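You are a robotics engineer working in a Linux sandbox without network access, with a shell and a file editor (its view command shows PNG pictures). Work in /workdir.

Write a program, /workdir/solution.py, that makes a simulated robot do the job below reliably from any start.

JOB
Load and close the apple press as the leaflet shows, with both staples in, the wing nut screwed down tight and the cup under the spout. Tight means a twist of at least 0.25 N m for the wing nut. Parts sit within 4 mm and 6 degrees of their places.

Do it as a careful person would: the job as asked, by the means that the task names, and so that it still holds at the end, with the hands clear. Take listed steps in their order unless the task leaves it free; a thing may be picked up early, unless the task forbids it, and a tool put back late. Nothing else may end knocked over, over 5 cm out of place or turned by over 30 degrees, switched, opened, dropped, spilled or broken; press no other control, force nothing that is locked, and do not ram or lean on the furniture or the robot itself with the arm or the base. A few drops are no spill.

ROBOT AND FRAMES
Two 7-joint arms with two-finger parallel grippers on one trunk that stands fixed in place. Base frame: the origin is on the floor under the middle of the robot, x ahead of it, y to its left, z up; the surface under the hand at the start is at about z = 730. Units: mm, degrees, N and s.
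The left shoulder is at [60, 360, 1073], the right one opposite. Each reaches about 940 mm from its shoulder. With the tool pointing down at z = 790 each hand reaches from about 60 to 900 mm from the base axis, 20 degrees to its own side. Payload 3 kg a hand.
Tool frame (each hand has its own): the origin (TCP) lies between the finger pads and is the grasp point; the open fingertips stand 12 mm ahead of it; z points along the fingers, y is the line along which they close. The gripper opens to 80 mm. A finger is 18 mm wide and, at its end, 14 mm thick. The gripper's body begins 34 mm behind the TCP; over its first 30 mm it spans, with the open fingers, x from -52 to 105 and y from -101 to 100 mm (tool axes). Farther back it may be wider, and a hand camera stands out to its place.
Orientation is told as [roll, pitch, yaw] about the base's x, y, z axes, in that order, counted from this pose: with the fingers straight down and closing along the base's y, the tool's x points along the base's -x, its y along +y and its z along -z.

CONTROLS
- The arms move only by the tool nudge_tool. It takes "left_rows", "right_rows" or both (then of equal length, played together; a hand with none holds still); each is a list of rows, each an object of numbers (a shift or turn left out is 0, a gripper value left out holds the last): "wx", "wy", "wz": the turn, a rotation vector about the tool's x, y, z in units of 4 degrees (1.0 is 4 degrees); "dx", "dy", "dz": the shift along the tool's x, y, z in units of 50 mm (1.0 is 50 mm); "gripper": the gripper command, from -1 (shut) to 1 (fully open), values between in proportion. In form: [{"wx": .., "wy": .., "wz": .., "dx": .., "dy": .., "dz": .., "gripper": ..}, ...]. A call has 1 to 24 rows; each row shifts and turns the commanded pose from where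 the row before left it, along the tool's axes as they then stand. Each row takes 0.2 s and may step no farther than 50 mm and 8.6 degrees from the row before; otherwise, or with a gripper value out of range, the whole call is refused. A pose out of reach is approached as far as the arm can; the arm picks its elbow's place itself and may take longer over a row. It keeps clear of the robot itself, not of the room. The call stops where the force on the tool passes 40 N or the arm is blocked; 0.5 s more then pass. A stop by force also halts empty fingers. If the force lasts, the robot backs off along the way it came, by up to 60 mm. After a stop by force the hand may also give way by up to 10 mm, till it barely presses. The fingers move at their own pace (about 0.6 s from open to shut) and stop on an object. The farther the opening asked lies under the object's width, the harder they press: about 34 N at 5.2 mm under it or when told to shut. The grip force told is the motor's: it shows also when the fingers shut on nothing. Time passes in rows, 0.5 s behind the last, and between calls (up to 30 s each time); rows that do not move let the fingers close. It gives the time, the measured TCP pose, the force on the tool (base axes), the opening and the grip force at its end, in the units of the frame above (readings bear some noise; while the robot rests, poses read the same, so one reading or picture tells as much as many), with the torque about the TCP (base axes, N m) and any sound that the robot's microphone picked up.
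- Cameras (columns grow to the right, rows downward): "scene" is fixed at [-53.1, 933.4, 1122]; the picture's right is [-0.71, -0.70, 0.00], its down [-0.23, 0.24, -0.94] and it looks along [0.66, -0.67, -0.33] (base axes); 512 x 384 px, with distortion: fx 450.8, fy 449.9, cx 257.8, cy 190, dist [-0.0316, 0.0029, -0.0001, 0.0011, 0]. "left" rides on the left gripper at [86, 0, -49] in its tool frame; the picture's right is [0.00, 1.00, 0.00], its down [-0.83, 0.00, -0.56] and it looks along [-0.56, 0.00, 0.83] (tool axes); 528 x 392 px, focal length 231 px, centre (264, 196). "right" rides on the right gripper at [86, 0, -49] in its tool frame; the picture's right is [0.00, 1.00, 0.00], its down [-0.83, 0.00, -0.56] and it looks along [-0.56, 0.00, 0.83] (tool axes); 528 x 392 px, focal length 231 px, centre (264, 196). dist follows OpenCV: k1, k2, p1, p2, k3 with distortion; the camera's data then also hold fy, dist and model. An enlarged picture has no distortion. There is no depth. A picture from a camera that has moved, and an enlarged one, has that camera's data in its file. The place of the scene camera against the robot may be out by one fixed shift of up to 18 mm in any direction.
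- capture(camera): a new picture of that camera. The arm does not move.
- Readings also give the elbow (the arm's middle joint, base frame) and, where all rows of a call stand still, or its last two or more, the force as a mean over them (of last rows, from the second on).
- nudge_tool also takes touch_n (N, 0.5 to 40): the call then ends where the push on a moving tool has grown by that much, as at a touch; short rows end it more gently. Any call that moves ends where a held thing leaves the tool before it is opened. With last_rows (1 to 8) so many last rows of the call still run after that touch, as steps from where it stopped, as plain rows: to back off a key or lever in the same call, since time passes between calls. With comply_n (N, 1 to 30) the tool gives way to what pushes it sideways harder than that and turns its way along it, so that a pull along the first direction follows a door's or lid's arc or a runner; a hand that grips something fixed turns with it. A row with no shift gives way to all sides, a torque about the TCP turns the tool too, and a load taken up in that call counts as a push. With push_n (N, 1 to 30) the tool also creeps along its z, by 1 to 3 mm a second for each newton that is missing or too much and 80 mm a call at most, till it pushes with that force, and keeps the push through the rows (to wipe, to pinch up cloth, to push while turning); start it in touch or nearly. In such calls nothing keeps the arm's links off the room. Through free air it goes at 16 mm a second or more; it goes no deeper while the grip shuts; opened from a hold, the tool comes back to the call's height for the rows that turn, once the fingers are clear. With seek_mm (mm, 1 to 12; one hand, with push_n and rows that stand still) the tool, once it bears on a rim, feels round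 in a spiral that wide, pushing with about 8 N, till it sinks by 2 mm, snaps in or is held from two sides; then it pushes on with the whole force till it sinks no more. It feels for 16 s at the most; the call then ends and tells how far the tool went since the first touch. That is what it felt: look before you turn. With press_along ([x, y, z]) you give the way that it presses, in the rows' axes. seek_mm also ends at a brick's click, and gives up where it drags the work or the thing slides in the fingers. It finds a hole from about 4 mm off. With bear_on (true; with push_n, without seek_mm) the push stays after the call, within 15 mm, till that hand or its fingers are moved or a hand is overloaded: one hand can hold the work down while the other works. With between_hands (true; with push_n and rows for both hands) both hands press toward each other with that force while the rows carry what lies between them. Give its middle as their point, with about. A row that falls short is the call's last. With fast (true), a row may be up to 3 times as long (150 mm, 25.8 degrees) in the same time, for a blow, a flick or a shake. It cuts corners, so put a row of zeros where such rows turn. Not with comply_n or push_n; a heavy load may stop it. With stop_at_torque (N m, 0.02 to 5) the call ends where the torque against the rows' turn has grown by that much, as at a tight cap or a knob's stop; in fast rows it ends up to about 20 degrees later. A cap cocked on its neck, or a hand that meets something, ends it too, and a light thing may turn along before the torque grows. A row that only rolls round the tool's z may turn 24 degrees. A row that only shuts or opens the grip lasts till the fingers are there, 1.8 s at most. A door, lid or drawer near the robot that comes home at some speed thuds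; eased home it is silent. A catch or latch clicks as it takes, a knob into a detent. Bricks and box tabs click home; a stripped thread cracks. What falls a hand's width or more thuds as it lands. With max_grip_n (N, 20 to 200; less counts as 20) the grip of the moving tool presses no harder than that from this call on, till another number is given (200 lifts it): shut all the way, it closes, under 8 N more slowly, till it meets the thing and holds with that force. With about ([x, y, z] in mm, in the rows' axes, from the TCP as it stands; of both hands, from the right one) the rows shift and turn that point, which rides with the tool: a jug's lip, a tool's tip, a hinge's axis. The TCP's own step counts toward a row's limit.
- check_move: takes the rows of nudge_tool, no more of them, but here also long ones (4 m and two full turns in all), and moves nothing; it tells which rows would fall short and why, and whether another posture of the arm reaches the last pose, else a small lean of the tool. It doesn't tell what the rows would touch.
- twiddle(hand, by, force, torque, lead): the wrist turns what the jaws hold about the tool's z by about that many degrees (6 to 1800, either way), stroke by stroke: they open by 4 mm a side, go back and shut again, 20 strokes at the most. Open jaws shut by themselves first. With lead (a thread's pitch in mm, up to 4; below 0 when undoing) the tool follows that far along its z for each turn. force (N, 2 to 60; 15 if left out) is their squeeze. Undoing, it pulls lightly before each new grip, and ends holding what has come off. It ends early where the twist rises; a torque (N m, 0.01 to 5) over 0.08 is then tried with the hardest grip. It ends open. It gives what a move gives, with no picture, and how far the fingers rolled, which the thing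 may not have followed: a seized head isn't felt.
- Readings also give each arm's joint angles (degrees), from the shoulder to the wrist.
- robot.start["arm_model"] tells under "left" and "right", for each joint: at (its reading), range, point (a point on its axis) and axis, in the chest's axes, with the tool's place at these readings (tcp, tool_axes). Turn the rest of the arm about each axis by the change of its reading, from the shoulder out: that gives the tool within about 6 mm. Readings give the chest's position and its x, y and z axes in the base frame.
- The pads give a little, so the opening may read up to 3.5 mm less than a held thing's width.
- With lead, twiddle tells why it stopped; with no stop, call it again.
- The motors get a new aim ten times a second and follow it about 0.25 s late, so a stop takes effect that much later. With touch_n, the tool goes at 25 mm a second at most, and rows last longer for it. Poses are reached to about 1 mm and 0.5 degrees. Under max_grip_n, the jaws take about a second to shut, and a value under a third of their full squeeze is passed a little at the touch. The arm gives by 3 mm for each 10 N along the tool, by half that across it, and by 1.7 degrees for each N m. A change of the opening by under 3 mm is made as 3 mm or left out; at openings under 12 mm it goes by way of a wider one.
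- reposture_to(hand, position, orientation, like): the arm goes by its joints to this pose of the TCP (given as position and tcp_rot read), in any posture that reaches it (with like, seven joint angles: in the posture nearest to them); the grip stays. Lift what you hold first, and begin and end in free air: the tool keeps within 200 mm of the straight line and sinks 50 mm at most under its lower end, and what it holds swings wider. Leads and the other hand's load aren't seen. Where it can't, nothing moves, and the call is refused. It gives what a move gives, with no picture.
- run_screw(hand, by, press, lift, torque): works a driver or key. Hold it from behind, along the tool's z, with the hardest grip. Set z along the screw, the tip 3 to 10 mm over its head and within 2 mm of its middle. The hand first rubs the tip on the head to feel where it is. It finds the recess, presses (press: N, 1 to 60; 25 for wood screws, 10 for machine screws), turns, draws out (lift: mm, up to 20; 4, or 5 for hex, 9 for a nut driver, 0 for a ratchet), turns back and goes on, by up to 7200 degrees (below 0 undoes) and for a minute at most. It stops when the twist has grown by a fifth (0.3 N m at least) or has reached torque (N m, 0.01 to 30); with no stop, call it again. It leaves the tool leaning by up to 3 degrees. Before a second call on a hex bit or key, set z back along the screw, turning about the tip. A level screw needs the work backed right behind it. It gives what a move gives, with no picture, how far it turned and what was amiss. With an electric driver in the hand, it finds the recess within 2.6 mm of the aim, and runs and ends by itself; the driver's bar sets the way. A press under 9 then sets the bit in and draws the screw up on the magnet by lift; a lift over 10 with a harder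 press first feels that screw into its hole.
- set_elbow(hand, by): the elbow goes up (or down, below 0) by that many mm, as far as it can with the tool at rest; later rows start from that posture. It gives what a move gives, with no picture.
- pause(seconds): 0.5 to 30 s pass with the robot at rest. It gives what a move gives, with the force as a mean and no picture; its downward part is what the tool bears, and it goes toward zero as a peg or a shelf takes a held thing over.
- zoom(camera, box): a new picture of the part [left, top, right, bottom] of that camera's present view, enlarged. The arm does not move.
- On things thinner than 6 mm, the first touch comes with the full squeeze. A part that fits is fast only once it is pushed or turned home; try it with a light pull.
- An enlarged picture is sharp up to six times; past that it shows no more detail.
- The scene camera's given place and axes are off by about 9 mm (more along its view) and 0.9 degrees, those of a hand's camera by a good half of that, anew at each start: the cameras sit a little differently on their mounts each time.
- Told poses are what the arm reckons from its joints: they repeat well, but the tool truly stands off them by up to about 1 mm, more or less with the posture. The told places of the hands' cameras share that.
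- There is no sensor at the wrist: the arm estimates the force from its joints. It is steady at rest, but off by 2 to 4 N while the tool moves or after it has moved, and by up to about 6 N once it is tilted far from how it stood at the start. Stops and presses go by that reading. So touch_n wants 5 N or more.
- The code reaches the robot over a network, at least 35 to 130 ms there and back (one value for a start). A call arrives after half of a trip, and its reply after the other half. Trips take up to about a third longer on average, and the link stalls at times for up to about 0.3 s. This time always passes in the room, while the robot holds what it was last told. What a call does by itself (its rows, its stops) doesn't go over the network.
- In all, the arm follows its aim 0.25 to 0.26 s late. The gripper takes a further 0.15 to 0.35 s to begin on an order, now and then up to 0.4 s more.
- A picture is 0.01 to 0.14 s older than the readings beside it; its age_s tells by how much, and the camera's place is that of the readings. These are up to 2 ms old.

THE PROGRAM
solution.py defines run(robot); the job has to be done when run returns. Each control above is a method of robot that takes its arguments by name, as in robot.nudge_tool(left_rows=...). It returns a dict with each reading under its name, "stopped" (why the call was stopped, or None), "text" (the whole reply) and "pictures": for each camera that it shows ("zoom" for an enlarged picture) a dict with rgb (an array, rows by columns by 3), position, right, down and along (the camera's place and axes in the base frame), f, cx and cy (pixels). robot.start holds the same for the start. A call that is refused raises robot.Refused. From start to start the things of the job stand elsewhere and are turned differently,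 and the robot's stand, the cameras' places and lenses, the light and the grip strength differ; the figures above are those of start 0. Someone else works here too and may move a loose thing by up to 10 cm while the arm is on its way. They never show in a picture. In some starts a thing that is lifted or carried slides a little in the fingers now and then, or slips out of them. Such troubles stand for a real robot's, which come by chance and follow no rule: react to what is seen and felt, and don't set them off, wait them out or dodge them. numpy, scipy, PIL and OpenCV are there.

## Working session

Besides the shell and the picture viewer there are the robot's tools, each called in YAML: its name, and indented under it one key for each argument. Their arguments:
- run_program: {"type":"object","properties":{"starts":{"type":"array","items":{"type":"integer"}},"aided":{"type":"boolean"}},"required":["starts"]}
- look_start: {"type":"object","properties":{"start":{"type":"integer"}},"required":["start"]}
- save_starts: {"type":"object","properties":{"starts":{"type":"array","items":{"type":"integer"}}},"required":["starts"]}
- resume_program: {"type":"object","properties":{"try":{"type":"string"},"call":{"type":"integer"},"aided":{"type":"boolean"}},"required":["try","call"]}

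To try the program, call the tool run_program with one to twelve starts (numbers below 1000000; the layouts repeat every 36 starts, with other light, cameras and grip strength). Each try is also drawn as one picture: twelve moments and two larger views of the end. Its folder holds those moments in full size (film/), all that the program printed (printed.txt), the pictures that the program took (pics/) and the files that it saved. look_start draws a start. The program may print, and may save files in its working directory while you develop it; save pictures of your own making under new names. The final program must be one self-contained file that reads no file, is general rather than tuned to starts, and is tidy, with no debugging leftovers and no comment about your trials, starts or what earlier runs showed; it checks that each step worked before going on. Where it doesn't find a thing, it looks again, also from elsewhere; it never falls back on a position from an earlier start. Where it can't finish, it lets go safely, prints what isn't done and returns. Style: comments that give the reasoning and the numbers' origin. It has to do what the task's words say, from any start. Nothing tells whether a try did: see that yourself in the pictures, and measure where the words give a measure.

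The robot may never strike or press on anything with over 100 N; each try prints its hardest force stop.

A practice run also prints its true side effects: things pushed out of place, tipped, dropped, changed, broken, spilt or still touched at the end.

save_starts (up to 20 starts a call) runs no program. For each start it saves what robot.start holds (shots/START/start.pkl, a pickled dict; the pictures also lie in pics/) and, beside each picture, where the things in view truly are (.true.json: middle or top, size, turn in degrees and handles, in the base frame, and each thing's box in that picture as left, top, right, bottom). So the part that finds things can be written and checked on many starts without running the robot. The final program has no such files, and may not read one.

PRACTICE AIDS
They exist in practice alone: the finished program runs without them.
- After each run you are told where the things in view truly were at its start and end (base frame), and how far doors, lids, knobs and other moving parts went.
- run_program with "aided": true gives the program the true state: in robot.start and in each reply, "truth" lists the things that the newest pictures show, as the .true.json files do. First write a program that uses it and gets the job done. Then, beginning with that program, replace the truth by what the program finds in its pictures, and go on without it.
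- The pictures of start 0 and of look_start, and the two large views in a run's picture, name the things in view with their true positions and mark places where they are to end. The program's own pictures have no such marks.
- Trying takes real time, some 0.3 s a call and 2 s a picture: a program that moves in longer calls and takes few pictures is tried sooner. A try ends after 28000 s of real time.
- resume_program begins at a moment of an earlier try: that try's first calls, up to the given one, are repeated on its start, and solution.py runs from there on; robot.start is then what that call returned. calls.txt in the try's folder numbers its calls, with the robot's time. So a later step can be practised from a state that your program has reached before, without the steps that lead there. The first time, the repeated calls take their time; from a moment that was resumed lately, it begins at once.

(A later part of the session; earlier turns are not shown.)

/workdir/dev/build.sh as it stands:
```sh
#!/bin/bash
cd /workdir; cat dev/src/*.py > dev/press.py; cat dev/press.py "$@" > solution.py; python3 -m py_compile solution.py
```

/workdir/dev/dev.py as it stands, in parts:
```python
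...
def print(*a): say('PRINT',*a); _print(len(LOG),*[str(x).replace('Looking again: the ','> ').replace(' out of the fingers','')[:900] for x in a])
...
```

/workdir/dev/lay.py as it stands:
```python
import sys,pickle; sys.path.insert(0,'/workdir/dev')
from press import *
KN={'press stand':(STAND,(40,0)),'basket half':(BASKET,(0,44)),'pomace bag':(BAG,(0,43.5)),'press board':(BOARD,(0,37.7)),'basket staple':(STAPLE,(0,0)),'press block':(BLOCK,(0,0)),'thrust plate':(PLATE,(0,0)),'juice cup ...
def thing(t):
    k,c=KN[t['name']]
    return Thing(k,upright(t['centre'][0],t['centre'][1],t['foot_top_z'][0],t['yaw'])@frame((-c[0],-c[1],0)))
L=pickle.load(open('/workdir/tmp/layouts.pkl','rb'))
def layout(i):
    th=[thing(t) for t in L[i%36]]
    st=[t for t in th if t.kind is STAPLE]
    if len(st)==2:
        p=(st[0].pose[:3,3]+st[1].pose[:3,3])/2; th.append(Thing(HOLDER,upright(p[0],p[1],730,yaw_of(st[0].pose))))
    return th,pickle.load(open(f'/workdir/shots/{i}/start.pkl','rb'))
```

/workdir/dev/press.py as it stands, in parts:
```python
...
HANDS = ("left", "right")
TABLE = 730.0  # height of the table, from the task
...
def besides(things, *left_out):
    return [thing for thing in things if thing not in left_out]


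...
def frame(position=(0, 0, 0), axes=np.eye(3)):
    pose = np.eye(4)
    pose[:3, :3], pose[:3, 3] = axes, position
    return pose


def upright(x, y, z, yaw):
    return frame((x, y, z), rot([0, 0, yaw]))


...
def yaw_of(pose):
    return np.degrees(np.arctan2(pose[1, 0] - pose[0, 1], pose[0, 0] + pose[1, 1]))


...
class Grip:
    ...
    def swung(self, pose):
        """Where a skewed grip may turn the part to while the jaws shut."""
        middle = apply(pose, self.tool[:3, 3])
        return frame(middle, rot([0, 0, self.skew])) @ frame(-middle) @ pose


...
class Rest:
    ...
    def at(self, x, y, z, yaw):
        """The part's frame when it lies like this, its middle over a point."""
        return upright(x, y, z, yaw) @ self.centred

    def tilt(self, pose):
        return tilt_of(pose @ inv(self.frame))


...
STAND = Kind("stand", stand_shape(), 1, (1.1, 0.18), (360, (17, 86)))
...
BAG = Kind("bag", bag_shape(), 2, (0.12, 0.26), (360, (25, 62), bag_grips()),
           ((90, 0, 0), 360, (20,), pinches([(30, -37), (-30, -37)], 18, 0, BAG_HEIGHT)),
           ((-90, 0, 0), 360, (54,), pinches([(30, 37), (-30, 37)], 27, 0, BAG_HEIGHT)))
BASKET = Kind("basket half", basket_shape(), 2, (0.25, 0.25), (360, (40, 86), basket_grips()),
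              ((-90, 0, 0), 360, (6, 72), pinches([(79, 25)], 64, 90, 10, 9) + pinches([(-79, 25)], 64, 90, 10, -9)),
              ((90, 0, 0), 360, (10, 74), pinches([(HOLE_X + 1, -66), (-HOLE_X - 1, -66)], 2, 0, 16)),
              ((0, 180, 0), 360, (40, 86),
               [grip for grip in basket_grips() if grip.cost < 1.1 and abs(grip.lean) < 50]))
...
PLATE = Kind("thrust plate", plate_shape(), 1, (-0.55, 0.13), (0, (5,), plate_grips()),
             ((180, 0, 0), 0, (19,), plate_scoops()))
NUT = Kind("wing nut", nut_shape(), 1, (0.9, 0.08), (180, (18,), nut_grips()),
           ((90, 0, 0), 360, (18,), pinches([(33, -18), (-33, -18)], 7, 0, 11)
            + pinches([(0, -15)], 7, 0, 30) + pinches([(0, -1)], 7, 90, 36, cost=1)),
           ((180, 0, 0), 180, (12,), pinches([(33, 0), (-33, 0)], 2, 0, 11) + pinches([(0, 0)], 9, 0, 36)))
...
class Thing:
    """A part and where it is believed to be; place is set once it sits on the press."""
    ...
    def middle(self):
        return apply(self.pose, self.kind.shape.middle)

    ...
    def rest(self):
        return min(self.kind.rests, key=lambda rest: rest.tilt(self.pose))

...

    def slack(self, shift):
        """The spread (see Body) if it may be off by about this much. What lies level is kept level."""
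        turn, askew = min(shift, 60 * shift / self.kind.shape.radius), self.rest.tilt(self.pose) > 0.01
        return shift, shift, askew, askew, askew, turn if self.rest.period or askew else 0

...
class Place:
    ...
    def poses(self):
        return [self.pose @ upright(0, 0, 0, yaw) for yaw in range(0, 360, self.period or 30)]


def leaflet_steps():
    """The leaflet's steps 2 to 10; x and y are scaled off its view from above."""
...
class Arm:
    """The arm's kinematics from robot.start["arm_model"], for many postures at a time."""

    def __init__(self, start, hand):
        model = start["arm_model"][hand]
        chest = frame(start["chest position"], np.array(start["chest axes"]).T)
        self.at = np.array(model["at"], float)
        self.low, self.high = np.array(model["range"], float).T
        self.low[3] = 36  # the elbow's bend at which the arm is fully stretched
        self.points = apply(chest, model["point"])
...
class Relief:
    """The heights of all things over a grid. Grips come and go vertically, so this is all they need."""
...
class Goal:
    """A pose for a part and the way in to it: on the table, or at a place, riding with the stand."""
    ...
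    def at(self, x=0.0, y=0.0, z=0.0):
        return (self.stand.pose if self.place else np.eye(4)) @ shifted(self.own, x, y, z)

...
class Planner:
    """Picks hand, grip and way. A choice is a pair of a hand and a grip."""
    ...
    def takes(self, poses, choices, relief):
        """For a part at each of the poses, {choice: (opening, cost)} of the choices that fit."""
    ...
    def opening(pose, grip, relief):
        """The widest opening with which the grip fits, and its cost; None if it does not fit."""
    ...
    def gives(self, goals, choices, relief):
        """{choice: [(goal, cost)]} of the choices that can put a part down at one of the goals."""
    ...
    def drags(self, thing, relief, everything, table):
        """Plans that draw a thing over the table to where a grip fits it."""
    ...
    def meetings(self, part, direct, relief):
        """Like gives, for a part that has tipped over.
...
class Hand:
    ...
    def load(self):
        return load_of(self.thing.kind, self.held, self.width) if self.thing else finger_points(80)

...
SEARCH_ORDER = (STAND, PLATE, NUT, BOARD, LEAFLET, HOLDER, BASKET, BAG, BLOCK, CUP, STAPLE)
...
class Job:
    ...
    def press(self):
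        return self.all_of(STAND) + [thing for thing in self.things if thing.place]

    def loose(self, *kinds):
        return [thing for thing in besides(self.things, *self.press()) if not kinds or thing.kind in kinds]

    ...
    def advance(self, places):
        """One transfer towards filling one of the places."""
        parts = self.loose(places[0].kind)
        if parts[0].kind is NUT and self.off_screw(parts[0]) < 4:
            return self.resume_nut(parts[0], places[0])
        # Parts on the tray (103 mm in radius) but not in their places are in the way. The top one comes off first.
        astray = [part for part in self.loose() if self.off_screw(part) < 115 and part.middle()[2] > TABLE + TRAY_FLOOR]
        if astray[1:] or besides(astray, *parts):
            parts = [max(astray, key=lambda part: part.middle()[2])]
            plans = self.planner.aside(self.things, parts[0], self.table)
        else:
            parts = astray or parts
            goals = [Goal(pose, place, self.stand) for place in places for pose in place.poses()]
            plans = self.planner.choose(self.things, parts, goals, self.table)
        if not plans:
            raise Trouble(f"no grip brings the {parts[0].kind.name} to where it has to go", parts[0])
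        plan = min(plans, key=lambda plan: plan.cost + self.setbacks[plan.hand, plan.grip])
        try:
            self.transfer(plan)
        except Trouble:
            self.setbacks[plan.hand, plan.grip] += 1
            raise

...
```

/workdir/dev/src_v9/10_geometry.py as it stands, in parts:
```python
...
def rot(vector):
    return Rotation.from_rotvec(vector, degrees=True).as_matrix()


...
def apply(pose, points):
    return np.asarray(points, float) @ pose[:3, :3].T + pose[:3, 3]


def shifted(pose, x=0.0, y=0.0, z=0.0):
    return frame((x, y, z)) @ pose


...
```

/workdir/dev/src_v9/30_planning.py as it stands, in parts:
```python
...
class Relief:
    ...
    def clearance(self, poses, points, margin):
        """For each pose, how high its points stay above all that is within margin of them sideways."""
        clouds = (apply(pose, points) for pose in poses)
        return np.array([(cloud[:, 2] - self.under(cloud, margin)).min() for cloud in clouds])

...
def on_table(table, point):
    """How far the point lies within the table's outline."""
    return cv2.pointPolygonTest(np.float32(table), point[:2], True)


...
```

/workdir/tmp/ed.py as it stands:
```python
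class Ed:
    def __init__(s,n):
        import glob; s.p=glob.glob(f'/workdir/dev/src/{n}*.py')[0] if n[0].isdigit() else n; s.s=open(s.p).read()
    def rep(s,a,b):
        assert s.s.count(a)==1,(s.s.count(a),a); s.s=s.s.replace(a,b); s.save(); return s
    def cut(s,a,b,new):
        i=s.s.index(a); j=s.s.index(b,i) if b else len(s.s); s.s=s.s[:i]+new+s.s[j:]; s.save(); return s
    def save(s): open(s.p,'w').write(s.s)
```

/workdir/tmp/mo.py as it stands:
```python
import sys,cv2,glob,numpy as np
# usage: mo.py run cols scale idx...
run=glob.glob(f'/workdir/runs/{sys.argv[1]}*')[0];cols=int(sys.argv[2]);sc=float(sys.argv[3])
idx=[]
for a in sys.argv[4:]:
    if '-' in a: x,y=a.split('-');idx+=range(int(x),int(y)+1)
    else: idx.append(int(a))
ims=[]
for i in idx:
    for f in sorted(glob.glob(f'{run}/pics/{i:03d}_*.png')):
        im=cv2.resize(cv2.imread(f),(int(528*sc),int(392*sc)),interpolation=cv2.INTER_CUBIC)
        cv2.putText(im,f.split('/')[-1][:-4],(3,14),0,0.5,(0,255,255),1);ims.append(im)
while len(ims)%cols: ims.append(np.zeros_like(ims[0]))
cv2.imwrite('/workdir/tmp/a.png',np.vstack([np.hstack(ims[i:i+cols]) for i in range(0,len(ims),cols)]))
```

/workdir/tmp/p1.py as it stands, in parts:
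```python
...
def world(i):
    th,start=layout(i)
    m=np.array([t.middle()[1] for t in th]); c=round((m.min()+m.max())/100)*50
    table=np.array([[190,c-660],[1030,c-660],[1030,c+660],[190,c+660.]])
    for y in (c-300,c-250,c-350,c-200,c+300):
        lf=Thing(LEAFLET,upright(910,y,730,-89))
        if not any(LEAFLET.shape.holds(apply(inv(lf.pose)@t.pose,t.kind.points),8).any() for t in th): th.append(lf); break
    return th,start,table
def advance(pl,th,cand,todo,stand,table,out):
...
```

```bash
cd /workdir; sed -n 325,395p dev/src/30_planning.py; cat tmp/p1.py; cat dev/logs.py | head -40
```

```text
def hands_clash(first, first_width, second, second_width, margin):
    """Whether two hands on one part come within margin of each other, also while one opens and backs away."""
    near = HOUSING_POINTS[HOUSING_POINTS[:, 2] > -130]
    for still, still_width, moving, width in ((first, first_width, second, second_width),
                                              (second, second_width, first, first_width)):
        for back, extra in ((0, 0), (0, OPENINGS[1]), (12, OPENINGS[1]), (30, OPENINGS[1]), (60, OPENINGS[1])):
            points = apply(inv(still) @ backed(moving, back), np.vstack([near, finger_points(width + extra)]))
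            if in_hand(points, still_width, margin).any():
                return True
    return False


@cache
def go_together(giving, taking):
    return not hands_clash(giving.tool, giving.width, taking.tool, taking.width, 5.0)


class Planner:
    """Picks hand, grip and way. A choice is a pair of a hand and a grip."""

    def __init__(self, arms):
        self.arms = arms

    def choose(self, things, parts, goals, table):
        """Plans that bring one of the parts to one of the goals, or a stage towards it."""
        kind, everything = parts[0].kind, Relief(things)
        direct = self.gives(goals, kind.upright.choices, Relief(besides(things, *parts)))
        plans, stages = [], {}
        for part in parts:
            relief = Relief(besides(things, part))
            (takes,) = self.takes([part.pose], part.rest.choices, everything)
            takes = {(hand, grip): take for (hand, grip), take in takes.items()
                     if not grip.skew or relief.clearance([grip.swung(part.pose)], kind.points, 4)[0] > -1}
            gives = direct if part.rest is kind.upright else self.meetings(part, direct, relief)
            plans += self.route(self.pair(part, takes, gives or self.flips(part, takes, relief, table)), relief)
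            stages[part] = takes, gives, relief
        if min((plan.cost for plan in plans), default=np.inf) > AWKWARD:
            plans += [plan for part in parts for plan in self.via_table(part, *stages[part], table)]
        if direct and min((plan.cost for plan in plans), default=np.inf) > DESPERATE:
            plans += [plan for part in parts for plan in self.drags(part, stages[part][2], everything, table)]
        return plans

    def strains(self, choices, tools, relief):
        """For each choice, the worst strain among its tool frames."""
        strains = np.full(len(choices), np.inf)
        for hand, arm in self.arms.items():
            own = [i for i, choice in enumerate(choices) if choice[0] == hand]
            if own:
                _, each = arm.solve(np.concatenate([tools[i] for i in own]), relief)
                strains[own] = each.reshape(len(own), -1).max(1)
        return strains

    def takes(self, poses, choices, relief):
        """For a part at each of the poses, {choice: (opening, cost)} of the choices that fit."""
        options, tools = [], []
        for index, pose in enumerate(poses):
            fits = {grip: self.opening(pose, grip, relief) for grip in {grip: None for _, grip in choices}}
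            for choice in choices:
                if fits[choice[1]]:
                    options.append((index, choice, *fits[choice[1]]))
                    tools.append([shifted(pose @ choice[1].tool, z=z) for z in (0, HOVER)])
        found, strains = [{} for _ in poses], self.strains([option[1] for option in options], tools, relief)
        for (index, choice, opening, cost), strain in zip(options, strains):
            if np.isfinite(strain):
                found[index][choice] = opening, cost + strain
        return found

    @staticmethod
    def opening(pose, grip, relief):
        """The widest opening with which the grip fits, and its cost; None if it does not fit."""
import sys,time; sys.path.insert(0,'/workdir/dev')
from lay import *
def world(i):
    th,start=layout(i)
    m=np.array([t.middle()[1] for t in th]); c=round((m.min()+m.max())/100)*50
    table=np.array([[190,c-660],[1030,c-660],[1030,c+660],[190,c+660.]])
    for y in (c-300,c-250,c-350,c-200,c+300):
        lf=Thing(LEAFLET,upright(910,y,730,-89))
        if not any(LEAFLET.shape.holds(apply(inv(lf.pose)@t.pose,t.kind.points),8).any() for t in th): th.append(lf); break
    return th,start,table
def advance(pl,th,cand,todo,stand,table,out):
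    kind=todo[0].kind
    goals=[Goal(p,pc,stand) for pc in todo for p in pc.poses()]
    plans=pl.choose(th,cand,goals,table)
    if plans:
        p=min(plans,key=lambda p:p.cost); t,g=p.thing,p.goal
        s=f"{kind.name[:3]}:{p.hand[0]}{p.grip.lean}{'' if p.grip.exact else '~'}/{p.cost:.0f}"
        if isinstance(g,Meeting):
            s+=f"@{g.at()[2,3]-730:.0f}>{g.hand[0]}{g.grip.lean}"; t.pose=g.at()
            g=g.onward or pl.free_spot(g.hand,g.grip,t,Relief(besides(th,t)),table)
        out.append(s+('' if g.place else '>D' if isinstance(g,Drag) else '>T'))
        if kind is STAPLE and not g.place and t.rest is STAPLE.upright: g=Goal(STAPLE.rests[1].at(*g.at()[:2,3],730,yaw_of(g.at())))
    else:
        t=cand[0];g=goals[0]; rel=Relief(th)
        takes=pl.takes([t.pose],t.rest.choices,rel)[0]; gives=pl.gives(goals,kind.upright.choices,rel)
        mt=min([c for o,c in takes.values()],default=99); mg=min([c for v in gives.values() for _,c in v],default=99)
        out.append(f"{kind.name[:4].upper()}[take {mt:.1f} give {mg:.1f}]")
    t.pose=shifted(g.at(),z=-12*(kind is NUT and g.place is not None));t.place=g.place
    if g.place: todo.remove(g.place)
    else: t.detours+=1
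    return t
if __name__=='__main__':
  for i in map(int,sys.argv[1:]):
    t0=time.time()
    th,start,table=world(i); pl=Planner({h:Arm(start,h) for h in HANDS}); stand=[t for t in th if t.kind is STAND][0]
    out=[]
    for step in leaflet_steps():
        todo=list(step)
        while todo:
            cand=[t for t in th if t.kind is todo[0].kind and t.place is None]
            if not cand: break
            advance(pl,th,cand,todo,stand,table,out)
    print(i,len(th),round(time.time()-t0),' '.join(out),flush=True)
import sys,pickle,glob; sys.path.insert(0,'/workdir/dev')
from lay import *
def load(run):
    return pickle.load(open(glob.glob(f'/workdir/runs/{run}/log.pkl')[0] if glob.glob(f'/workdir/runs/{run}/log.pkl') else glob.glob(f'/workdir/runs/{run}*/log.pkl')[0],'rb'))
def montage(ims,cols,name='/workdir/tmp/a.png',gamma=0.75):
    ims=[(255*(np.asarray(i)[...,::-1]/255.)**gamma).astype(np.uint8) for i in ims]
    while len(ims)%cols: ims.append(np.zeros_like(ims[0]))
    cv2.imwrite(name,np.vstack([np.hstack(ims[i:i+cols]) for i in range(0,len(ims),cols)]))
def label(im,t):
    im=np.ascontiguousarray(im).copy(); cv2.putText(im,str(t),(3,14),0,0.5,(255,255,0),1); return im
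def things_in(truths):
    th=[]
    for tr in truths:
        for t in tr:
            if t['name'] in KN:
                x=thing(t)
                if not any(y.kind is x.kind and norm(y.middle()-x.middle())<15 for y in th): th.append(x)
    st=[t for t in th if t.kind is STAPLE]
    if len(st)==2:
        p=(st[0].pose[:3,3]+st[1].pose[:3,3])/2; th.append(Thing(HOLDER,upright(p[0],p[1],730,yaw_of(st[0].pose))))
    return th
def survey(LOG,notes):
    ns=[n for n in notes if n[1]=='survey']
    return [(n[2],LOG[n[0]-1][2]['pictures'][n[2]],n[6],n[7]) for n in ns],things_in([LOG[n[0]-1][2]['truth'] for n in ns])
def draw(view,things,scene=None,scale=2,gamma=0.8):
    im=cv2.resize(view.rgb,None,fx=scale,fy=scale,interpolation=cv2.INTER_CUBIC).copy()
    im=(255*(im/255.)**gamma).astype(np.uint8)
    m=cv2.resize(view.free,None,fx=scale,fy=scale)<0.5; im[m]=(im[m]*0.8+[0,0,50]).astype(np.uint8)
    for t in things:
        P,px,n=view.trace(t,things if scene is None else scene)
        for u in px: cv2.circle(im,tuple(int(x) for x in np.round(((u+.5)*scale-.5)*4)),4,(0,255,0),-1,cv2.LINE_AA,2)
    return im
def mkview(pic,cam,tool,w):
    v=View(pic,cam,tool,w); v.rgb=pic['rgb']; return v
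def f1(v,n=1): return np.round(np.array(v,float),n).tolist()
def six(T): return np.r_[T[:3,3],rotvec(T[:3,:3])]
RUNS=['018_start%d'%s for s in (40,41,42,43,44,45,47,48)]
def shots(LOG,notes,cams,tags=None,kinds=None):
    holder=[t for t in survey(LOG,notes)[1] if t.kind is HOLDER]
    for n in notes:
```

```bash
cd /workdir; export OMP_NUM_THREADS=1 OPENBLAS_NUM_THREADS=1; cat > tmp/n307.py <<'EOF'
import sys,pickle,time; sys.path.insert(0,'/workdir/dev')
from press import *
LOG,NOTES,model,MARKS=pickle.load(open('/workdir/runs/045_start307/log.pkl','rb'))
KINDS={k.name:k for k in SEARCH_ORDER}
note=[n for n in NOTES if n[0]>895][0]
th=[]
for name,pose,placed in note[6]:
    t=Thing(KINDS[name],pose); t.place=placed or None; th.append(t)
table=MARKS[-1][4]
rd={}
for _,_,d in LOG[:5]: rd.update(d)
rd['arm_model']=model
pl=Planner({h:Arm(rd,h) for h in HANDS})
stand=[t for t in th if t.kind is STAND][0]; nut=[t for t in th if t.kind is NUT][0]
if __name__=='__main__':
    for t in th:
        if not t.place: print(t.kind.name,np.round(t.middle()),round(yaw_of(t.pose)),t.kind.rests.index(t.rest),round(t.rest.tilt(t.pose),1))
    place=leaflet_steps()[7][0]; goals=[Goal(p,place,stand) for p in place.poses()]
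    direct=pl.gives(goals,NUT.upright.choices,Relief(besides(th,nut))); print('direct',len(direct))
    (takes,)=pl.takes([nut.pose],nut.rest.choices,Relief(th)); print('takes',len(takes))
    for (h,g),v in sorted(takes.items(),key=lambda kv:kv[1][1])[:12]: print(h,g.width,g.lean,g.roll,g.skew,g.exact,np.round(v,1))
    fits=[g for g in {g:0 for _,g in nut.rest.choices} if pl.opening(nut.pose,g,Relief(th))]; print('fits',len(fits),[(g.width,g.lean,g.roll,g.skew) for g in fits][:30])
    rel=Relief(besides(th,nut)); m=pl.meetings(nut,direct,rel); print('meet',len(m),[(h,g.width,g.lean) for h,g in m])
    print(len(pl.drags(nut,rel,Relief(th),table)))
EOF
python3 tmp/n307.py; python3 tmp/mo.py 045_start307 3 1 880-892
```

```text
stand [591. 246. 854.] -167 0 0.0
leaflet [908. -67. 859.] -88 0 0.0
staple holder [533. 682. 747.] 103 0 0.0
cup [670. 566. 752.] 0 0 0.0
wing nut [ 798. -190.  747.] 89 1 9.3
direct 20
takes 0
fits 0 []
meet 10 [('right', 11, 40), ('right', 11, 40), ('right', 36, -20), ('right', 36, 20), ('right', 36, 40), ('left', 11, 40), ('left', 11, 40), ('left', 36, -20), ('left', 36, 20), ('left', 36, 40)]
0
```

View /workdir/tmp/a.png

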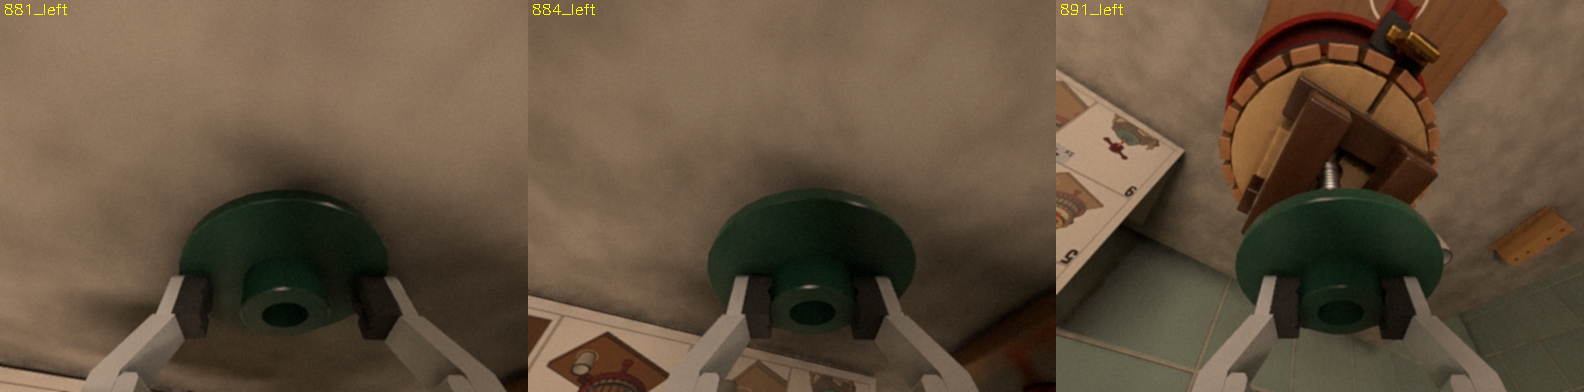

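```bash
cd /workdir; export OMP_NUM_THREADS=1 OPENBLAS_NUM_THREADS=1; grep -n "^DETOUR\|^AWKWARD\|^DESPERATE\|^FRICTION\|^IMPOSSIBLE\|^OPENINGS\|DETOUR,\|AWKWARD," dev/src/*.py; cat > tmp/n307b.py <<'EOF'
import sys; sys.path.insert(0,'/workdir/tmp')
from n307 import *
import press
rel=Relief(besides(th,nut))
for fr in (press.FRICTION,0.0):
    press.FRICTION=fr
    ps=pl.drags(nut,rel,Relief(th),table); print(fr,len(ps))
    for p in sorted(ps,key=lambda p:p.cost)[:4]: print(p.hand,p.grip.lean,round(p.cost,1),np.round((p.goal.at()-nut.pose)[:2,3]),np.round((nut.pose@p.grip.tool)[:3,3]))
EOF
python3 tmp/n307b.py
```

```text
dev/src/30_planning.py:8:IMPOSSIBLE = 50.0  # the cost of a frame that the arm cannot reach
dev/src/30_planning.py:192:OPENINGS = (26.0, 12.0)  # and by this much more than the part's width to take it
dev/src/30_planning.py:193:DETOUR = 2.5  # the cost of putting a part down on the way, on the scale of strain and crowding
dev/src/30_planning.py:194:AWKWARD = 6.5  # a detour is weighed once the straight transfer costs more than this
dev/src/30_planning.py:195:DESPERATE = 16.0  # and dragging once that does too
dev/src/30_planning.py:196:FRICTION = 0.45  # of wood or cloth on a table top
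0.45 0
0.0 0
```

```bash
cd /workdir; export OMP_NUM_THREADS=1 OPENBLAS_NUM_THREADS=1; cat > tmp/n307b.py <<'EOF'
import sys; sys.path.insert(0,'/workdir/tmp')
from n307 import *
relief=Relief(besides(th,nut)); thing=nut; everything=Relief(th)
shape, middle = thing.kind.shape, thing.middle()
corners = apply(thing.pose, shape.corners); print('lowest',corners[:,2].min())
length = max((thing.pose[:3, :3] * np.ptp(shape.corners, axis=0)).T * [1, 1, 0], key=norm)
ways = np.array([rot([0, 0, turn]) @ length for turn in range(0, 360, 30)]) / norm(length)
for k in range(12):
    print(k,np.round(ways[k],1),[round(float(relief.clearance([shifted(thing.pose, *ways[k] * step) for step in range(15, far + 10, 10)],thing.kind.points, 2).min()),1) for far in (30,60,100)], round(on_table(table, middle + ways[k] * 60)))
EOF
python3 tmp/n307b.py; grep -n "class Relief" -A48 dev/src/10_geometry.py; grep -n "class Relief" -A58 dev/src/30_planning.py
```

```text
lowest 728.2225657866505
0 [-0.1  1.   0. ] [-1.8, -1.8, -1.8] 240
1 [-0.6  0.8  0. ] [-1.8, -1.8, -1.8] 268
2 [-0.9  0.4  0. ] [-1.8, -1.8, -1.8] 287
3 [-1.  -0.1  0. ] [-1.8, -1.8, -1.8] 261
4 [-0.8 -0.6  0. ] [-1.8, -1.8, -1.8] 232
5 [-0.4 -0.9  0. ] [-1.8, -1.8, -1.8] 214
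6 [ 0.1 -1.   0. ] [-1.8, -1.8, -4.1] 210
7 [ 0.6 -0.8  0. ] [-24.5, -55.4, -96.8] 194
8 [ 0.9 -0.4  0. ] [-43.4, -92.2, -158.1] 175
9 [1.  0.1 0. ] [-48.7, -101.2, -172.2] 172
10 [0.8 0.6 0. ] [-37.9, -80.3, -136.1] 184
11 [0.4 0.9 0. ] [-12.9, -33.5, -62.4] 209
129:class Relief:
130-    """The heights of all things over a grid. Grips come and go vertically, so this is all they need."""
131-
132-    CELL = 2.0
133-    CORNER = np.array([-200.0, -1100.0])  # the grid covers what the hands reach in front of the robot
134-    SHAPE = (750, 1250)
135-
136-    def __init__(self, things):
137-        self.heights = np.full(self.SHAPE, TABLE, np.float32)
138-        self.grown = {}
139-        for thing in things:
140-            for solid in thing.kind.shape.solids:
141-                self.add(solid, thing.pose)
142-        self.tree = cKDTree(np.vstack([np.zeros((0, 3))] + [apply(thing.pose, thing.kind.points) for thing in things]))
143-
144-    def add(self, solid, pose):
145-        cells = (apply(pose, solid.corners)[:, :2] - self.CORNER) / self.CELL
146-        low = np.clip(np.floor(cells.min(0)).astype(int), 0, self.SHAPE)
147-        high = np.clip(np.ceil(cells.max(0)).astype(int) + 1, 0, self.SHAPE)
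148-        grid = np.mgrid[low[0]:high[0], low[1]:high[1]].transpose(1, 2, 0) * self.CELL + self.CORNER
149-        planes = solid.planes @ inv(pose)
150-        level = -(grid @ planes[:, :2].T + planes[:, 3]) / (planes[:, 2] + 1e-9)
151-        top, bottom = level[..., planes[:, 2] >= -1e-9].min(-1), level[..., planes[:, 2] < -1e-9].max(-1)
152-        patch = self.heights[low[0]:high[0], low[1]:high[1]]
153-        np.maximum(patch, np.where(top >= bottom, top, 0), out=patch, casting="unsafe")
154-
155-    def distance(self, points):
156-        """How far the points are from the table or the nearest thing."""
157-        return np.minimum(self.tree.query(points, distance_upper_bound=2 * BULK)[0], points[..., 2] - TABLE)
158-
159-    def under(self, points, margin):
160-        """The greatest height within margin of each point, sideways."""
161-        if margin not in self.grown:
162-            size = 2 * int(round(margin / self.CELL)) + 1
163-            self.grown[margin] = cv2.dilate(self.heights, cv2.getStructuringElement(cv2.MORPH_ELLIPSE, (size, size)))
164-        cells = np.clip(np.rint((points[..., :2] - self.CORNER) / self.CELL), 0, np.subtract(self.SHAPE, 1)).astype(int)
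165-        return self.grown[margin][cells[..., 0], cells[..., 1]]
166-
167-    def clearance(self, poses, points, margin):
168-        """For each pose, how high its points stay above all that is within margin of them sideways."""
169-        clouds = (apply(pose, points) for pose in poses)
170-        return np.array([(cloud[:, 2] - self.under(cloud, margin)).min() for cloud in clouds])
171-
172-    def crowding(self, tool, opening):
173-        """0 where the hand has ample room, more where it has little, infinite where it does not fit.
174-
175-        Things are measured to about 1 mm and the arm adds as much, so less room than that costs the most.
176-        """
177-        if (self.clearance([tool], finger_points(opening), 0)[0] < 0.5
178-                or self.clearance([tool], HOUSING_POINTS, 2)[0] < 2):
179-            return np.inf
180-        tight = [self.clearance([tool], finger_points(opening), 2)[0] < 0.5,
181-                 self.clearance([tool], finger_points(opening), 4)[0] < 0.5,
182-                 self.clearance([tool], HOUSING_POINTS, 6)[0] < 4,
183-                 self.clearance([tool], HOUSING_POINTS, 12)[0] < 4]
184-        return float(np.dot(tight, [1.0, 0.5, 1.0, 0.4]))
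185-
186-
187-# ---------------------------------------------------------------- planning a transfer
```

```bash
cd /workdir; export OMP_NUM_THREADS=1 OPENBLAS_NUM_THREADS=1; grep -n "> -1" dev/src/*.py; cat > tmp/edit12.py <<'EOF'
import sys; sys.path.insert(0,'/workdir/tmp')
from ed import Ed
e=Ed('30')
e.rep('''    def crowding(self, tool, opening):
''','''    def admits(self, thing, poses, margin):
        """Whether there is room to slide a thing to the poses. As measured, it may reach a little into the table."""
        sunk = max(TABLE - apply(thing.pose, thing.kind.points)[:, 2].min(), 0)
        return self.clearance(poses, thing.kind.points, margin).min() > -1 - sunk

    def crowding(self, tool, opening):
''').rep('''relief.clearance([grip.swung(part.pose)], kind.points, 4)[0] > -1}''','''relief.admits(part, [grip.swung(part.pose)], 4)}''').rep('''                    and relief.clearance(swept, PLATE.points, 2).min() > -1
''','''                    and relief.admits(thing, swept, 2)
''').rep('''                 if relief.clearance([shifted(thing.pose, *ways[k] * step) for step in range(15, far + 10, 10)],
                                     thing.kind.points, 2).min() > -1
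''','''                 if relief.admits(thing, [shifted(thing.pose, *ways[k] * step) for step in range(15, far + 10, 10)], 2)
''')
EOF
python3 tmp/edit12.py; ./dev/build.sh dev/dev.py; awk 'length>120' dev/press.py; cat > tmp/n307b.py <<'EOF'
import sys; sys.path.insert(0,'/workdir/tmp')
from n307 import *
import press
rel=Relief(besides(th,nut))
for fr in (press.FRICTION,0.0):
    press.FRICTION=fr
    ps=pl.drags(nut,rel,Relief(th),table); print(fr,len(ps))
    for p in sorted(ps,key=lambda p:p.cost)[:4]: print(p.hand,p.grip.lean,round(p.cost,1),np.round((p.goal.at()-nut.pose)[:2,3]),np.round((nut.pose@p.grip.tool)[:3,3]))
EOF
python3 tmp/n307b.py
```

```text
dev/src/30_planning.py:328:    near = HOUSING_POINTS[HOUSING_POINTS[:, 2] > -130]
dev/src/30_planning.py:358:                     if not grip.skew or relief.clearance([grip.swung(part.pose)], kind.points, 4)[0] > -1}
dev/src/30_planning.py:473:                    and relief.clearance(swept, PLATE.points, 2).min() > -1
dev/src/30_planning.py:487:                                     thing.kind.points, 2).min() > -1
0.45 98
right 0 7.6 [-62.  79.] [ 798. -190.  778.]
right 0 7.6 [-93.  37.] [ 798. -190.  778.]
right 0 7.6 [-79. -62.] [ 798. -190.  778.]
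right 0 8.0 [-56.  22.] [ 798. -190.  778.]
0.0 97
right 0 7.6 [-62.  79.] [ 798. -190.  778.]
right 0 7.6 [-93.  37.] [ 798. -190.  778.]
right 0 7.6 [-59.  -8.] [ 798. -190.  778.]
right 0 7.6 [-99. -14.] [ 798. -190.  778.]
```

```bash
cd /workdir; cat tmp/p3.py
```

```text
import sys,time; sys.path.insert(0,'/workdir/dev'); sys.path.insert(0,'/workdir/tmp')
from p1 import *
for i in map(int,sys.argv[1:]):
    rng=np.random.default_rng(i)
    th,start,table=world(i); pl=Planner({h:Arm(start,h) for h in HANDS}); stand=[t for t in th if t.kind is STAND][0]
    for k,step in enumerate(leaflet_steps()):
        kind=step[0].kind; cand=[t for t in th if t.kind is kind and t.place is None]
        for r,rest in enumerate(kind.rests[1:],1):
            if not rest.choices or k==5 or not cand: continue
            t=cand[0]; keep=t.pose; t0=time.time()
            for _ in range(200):
                t.pose=rest.at(*(apply(keep,kind.shape.middle)[:2]+rng.normal(size=2)*45),730,rng.uniform(0,360))
                if Relief([o for o in th if o is not t and norm(o.middle()-t.middle())<350]).clearance([t.pose],kind.points,4)[0]>-1: break
            out=[]; todo=[step[0]]; at=np.round(t.middle()[:2])
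            while todo and len(out)<5: advance(pl,th,[t],todo,stand,table,out)
            print(i,kind.name,r,at,round(time.time()-t0),' '.join(out),flush=True)
            t.pose,t.place,t.detours=keep,None,0
        for t,pc in zip(cand,step): t.pose,t.place=stand.pose@pc.pose,pc
```

```bash
cd /workdir; export OMP_NUM_THREADS=1 OPENBLAS_NUM_THREADS=1; cat > tmp/p6.py <<'EOF'
import sys,time; sys.path.insert(0,'/workdir/dev'); sys.path.insert(0,'/workdir/tmp')
from p1 import *
ROCK={(BAG,2):(0,5.3,10.5,16),(BASKET,1):(0,8,16),(BASKET,2):(0,),(NUT,1):(9.5,)}
for i in map(int,sys.argv[1:]):
    rng=np.random.default_rng(i)
    th,start,table=world(i); pl=Planner({h:Arm(start,h) for h in HANDS}); stand=[t for t in th if t.kind is STAND][0]
    for k,step in enumerate(leaflet_steps()):
        kind=step[0].kind; cand=[t for t in th if t.kind is kind and t.place is None]
        for r,rest in enumerate(kind.rests[1:],1):
            if (kind,r) not in ROCK or not cand: continue
            t=cand[0]; keep=t.pose; t0=time.time(); tilt=rng.choice(ROCK[kind,r])*rng.choice((-1,1))
            for _ in range(200):
                p=upright(*(apply(keep,kind.shape.middle)[:2]+rng.normal(size=2)*55),730,rng.uniform(0,360))@frame(axes=rot([rng.normal(),tilt+rng.normal(),0]))@rest.centred
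                t.pose=shifted(p,z=730-apply(p,kind.shape.corners)[:,2].min()+rng.normal()*1.2-0.7)
                if Relief([o for o in th if o is not t and norm(o.middle()-t.middle())<450]).admits(t,[t.pose],4): break
            out=[]; todo=[step[0]]; at=np.round(t.middle()[:2])
            while todo and len(out)<5: advance(pl,th,[t],todo,stand,table,out)
            print(i,kind.name,r,tilt,at,round(time.time()-t0),' '.join(out),flush=True)
            t.pose,t.place,t.detours=keep,None,0
        for t,pc in zip(cand,step): t.pose,t.place=stand.pose@pc.pose,pc
EOF
(timeout 560 python3 tmp/p6.py 0 2 4 6 8 10 12 14 16 18 > tmp/pa.txt 2>&1 &) ; timeout 560 python3 tmp/p6.py 1 3 5 7 9 11 13 15 17 19 > tmp/pb.txt 2>&1; sleep 5; cat tmp/pa.txt tmp/pb.txt | wc -l; cat tmp/pa.txt tmp/pb.txt | grep "\[take\|Error"; head -8 tmp/pa.txt
```

```text
80
10 basket half 2 0 [511. 485.] 3 BASK[take 99.0 give 0.4]
0 bag 2 16.0 [858. 493.] 2 bag:l-20/6@275>r-25
0 basket half 1 16 [358. 313.] 4 bas:r0/3@156>l52
0 basket half 2 0 [352. 362.] 3 bas:l-20/6@183>r52
0 wing nut 1 9.5 [ 720. -414.] 2 win:r40/3@264>l0
2 bag 2 -16.0 [752. 372.] 1 bag:l0/6@186>r-25
2 basket half 1 -16 [461. 572.] 3 bas:l0/4@174>r52
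2 basket half 2 0 [430. 629.] 2 bas:l-20/6@83>r52
2 wing nut 1 -9.5 [ 775. -260.] 4 win:r0/7>T win:r40/5@255>l0
```

```bash
cd /workdir; export OMP_NUM_THREADS=1 OPENBLAS_NUM_THREADS=1; cp dev/src_v9/30_planning.py dev/src/30_planning.py; cat > tmp/edit13.py <<'EOF'
import sys; sys.path.insert(0,'/workdir/tmp')
from ed import Ed
Ed('20').rep('''    def slack(self, shift):
''','''    def keep_above_table(self):
        """A fit that is free to tilt may reach a little into the table, where no plan would find room for it."""
        self.pose = shifted(self.pose, z=max(TABLE - apply(self.pose, self.kind.shape.corners)[:, 2].min(), 0))

    def slack(self, shift):
''')
Ed('60').rep('''        parts = self.loose(places[0].kind)
        if parts[0].kind is NUT''','''        for part in self.loose():
            part.keep_above_table()
        parts = self.loose(places[0].kind)
        if parts[0].kind is NUT''')
EOF
python3 tmp/edit13.py; ./dev/build.sh dev/dev.py; awk 'length>120' dev/press.py
sed -i 's/if Relief(\[o for o in th if o is not t and norm(o.middle()-t.middle())<450\]).admits(t,\[t.pose\],4): break/t.keep_above_table()\n                if Relief([o for o in th if o is not t and norm(o.middle()-t.middle())<450]).clearance([t.pose],kind.points,4)[0]>-1: break/' tmp/p6.py
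sed -i 's/^rel=/nut.keep_above_table(); rel=/' tmp/n307b.py; python3 tmp/n307b.py | head -3
python3 - <<'EOF'
import sys; sys.path.insert(0,'/workdir/dev')
from press import *
for k in SEARCH_ORDER:
    for r in k.rests:
        t=Thing(k,r.at(500,0,TABLE,30)); p=t.pose; t.keep_above_table(); assert abs(p-t.pose).max()<1e-6,(k.name)
print('level parts unchanged')
EOF
(timeout 540 python3 tmp/p6.py $(seq 0 2 35) > tmp/pa.txt 2>&1 &) ; timeout 540 python3 tmp/p6.py $(seq 1 2 35) > tmp/pb.txt 2>&1; sleep 10; cat tmp/pa.txt tmp/pb.txt | wc -l; cat tmp/pa.txt tmp/pb.txt | grep "\[take\|Error"
```

```text
0.45 98
right 0 7.6 [-62.  79.] [ 798. -190.  780.]
right 0 7.6 [-93.  37.] [ 798. -190.  780.]
level parts unchanged
136
24 bag 2 -5.3 [951. 304.] 5 BAG[take 99.0 give 0.0]
```

```bash
cd /workdir; ./dev/build.sh; rm -rf dev/src_v9; cp -r dev/src dev/src_v9; cp solution.py dev/solution_v9.py; grep -c "DEV ONLY" solution.py; wc -l solution.py; python3 -m pyflakes solution.py 2>/dev/null | head; md5sum solution.py; cat tmp/e2.py
```

```text
0
2461 solution.py
67ed78a119a32c6f94b0a5ac5db389a4  solution.py
# compact end truth on stdin: tag, then letter x y yaw ... (S stand H half G bag B board T staple L lower U upper P plate C cup N nut); heights checked by eye
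import sys,re; src=open('/workdir/tmp/end.py').read(); exec(src[:src.index("if sys.argv[1]=='-'")])
K=dict(S=('press stand',854),H=('basket half',850),G=('pomace bag',847),B=('press board',898),T=('basket staple',880),L=('press block',907),U=('press block',929),P=('thrust plate',950),C=('juice cup',770),N=('wing nut',975))
for l in sys.stdin:
    if l.strip(): report(l.split()[0],[(K[m[0]][0],[float(m[1]),float(m[2]),K[m[0]][1]],float(m[3] or 0)) for m in re.findall(r'([A-Z])(-?\d+) (-?\d+)(?: (-?\d+))?',l)])
```

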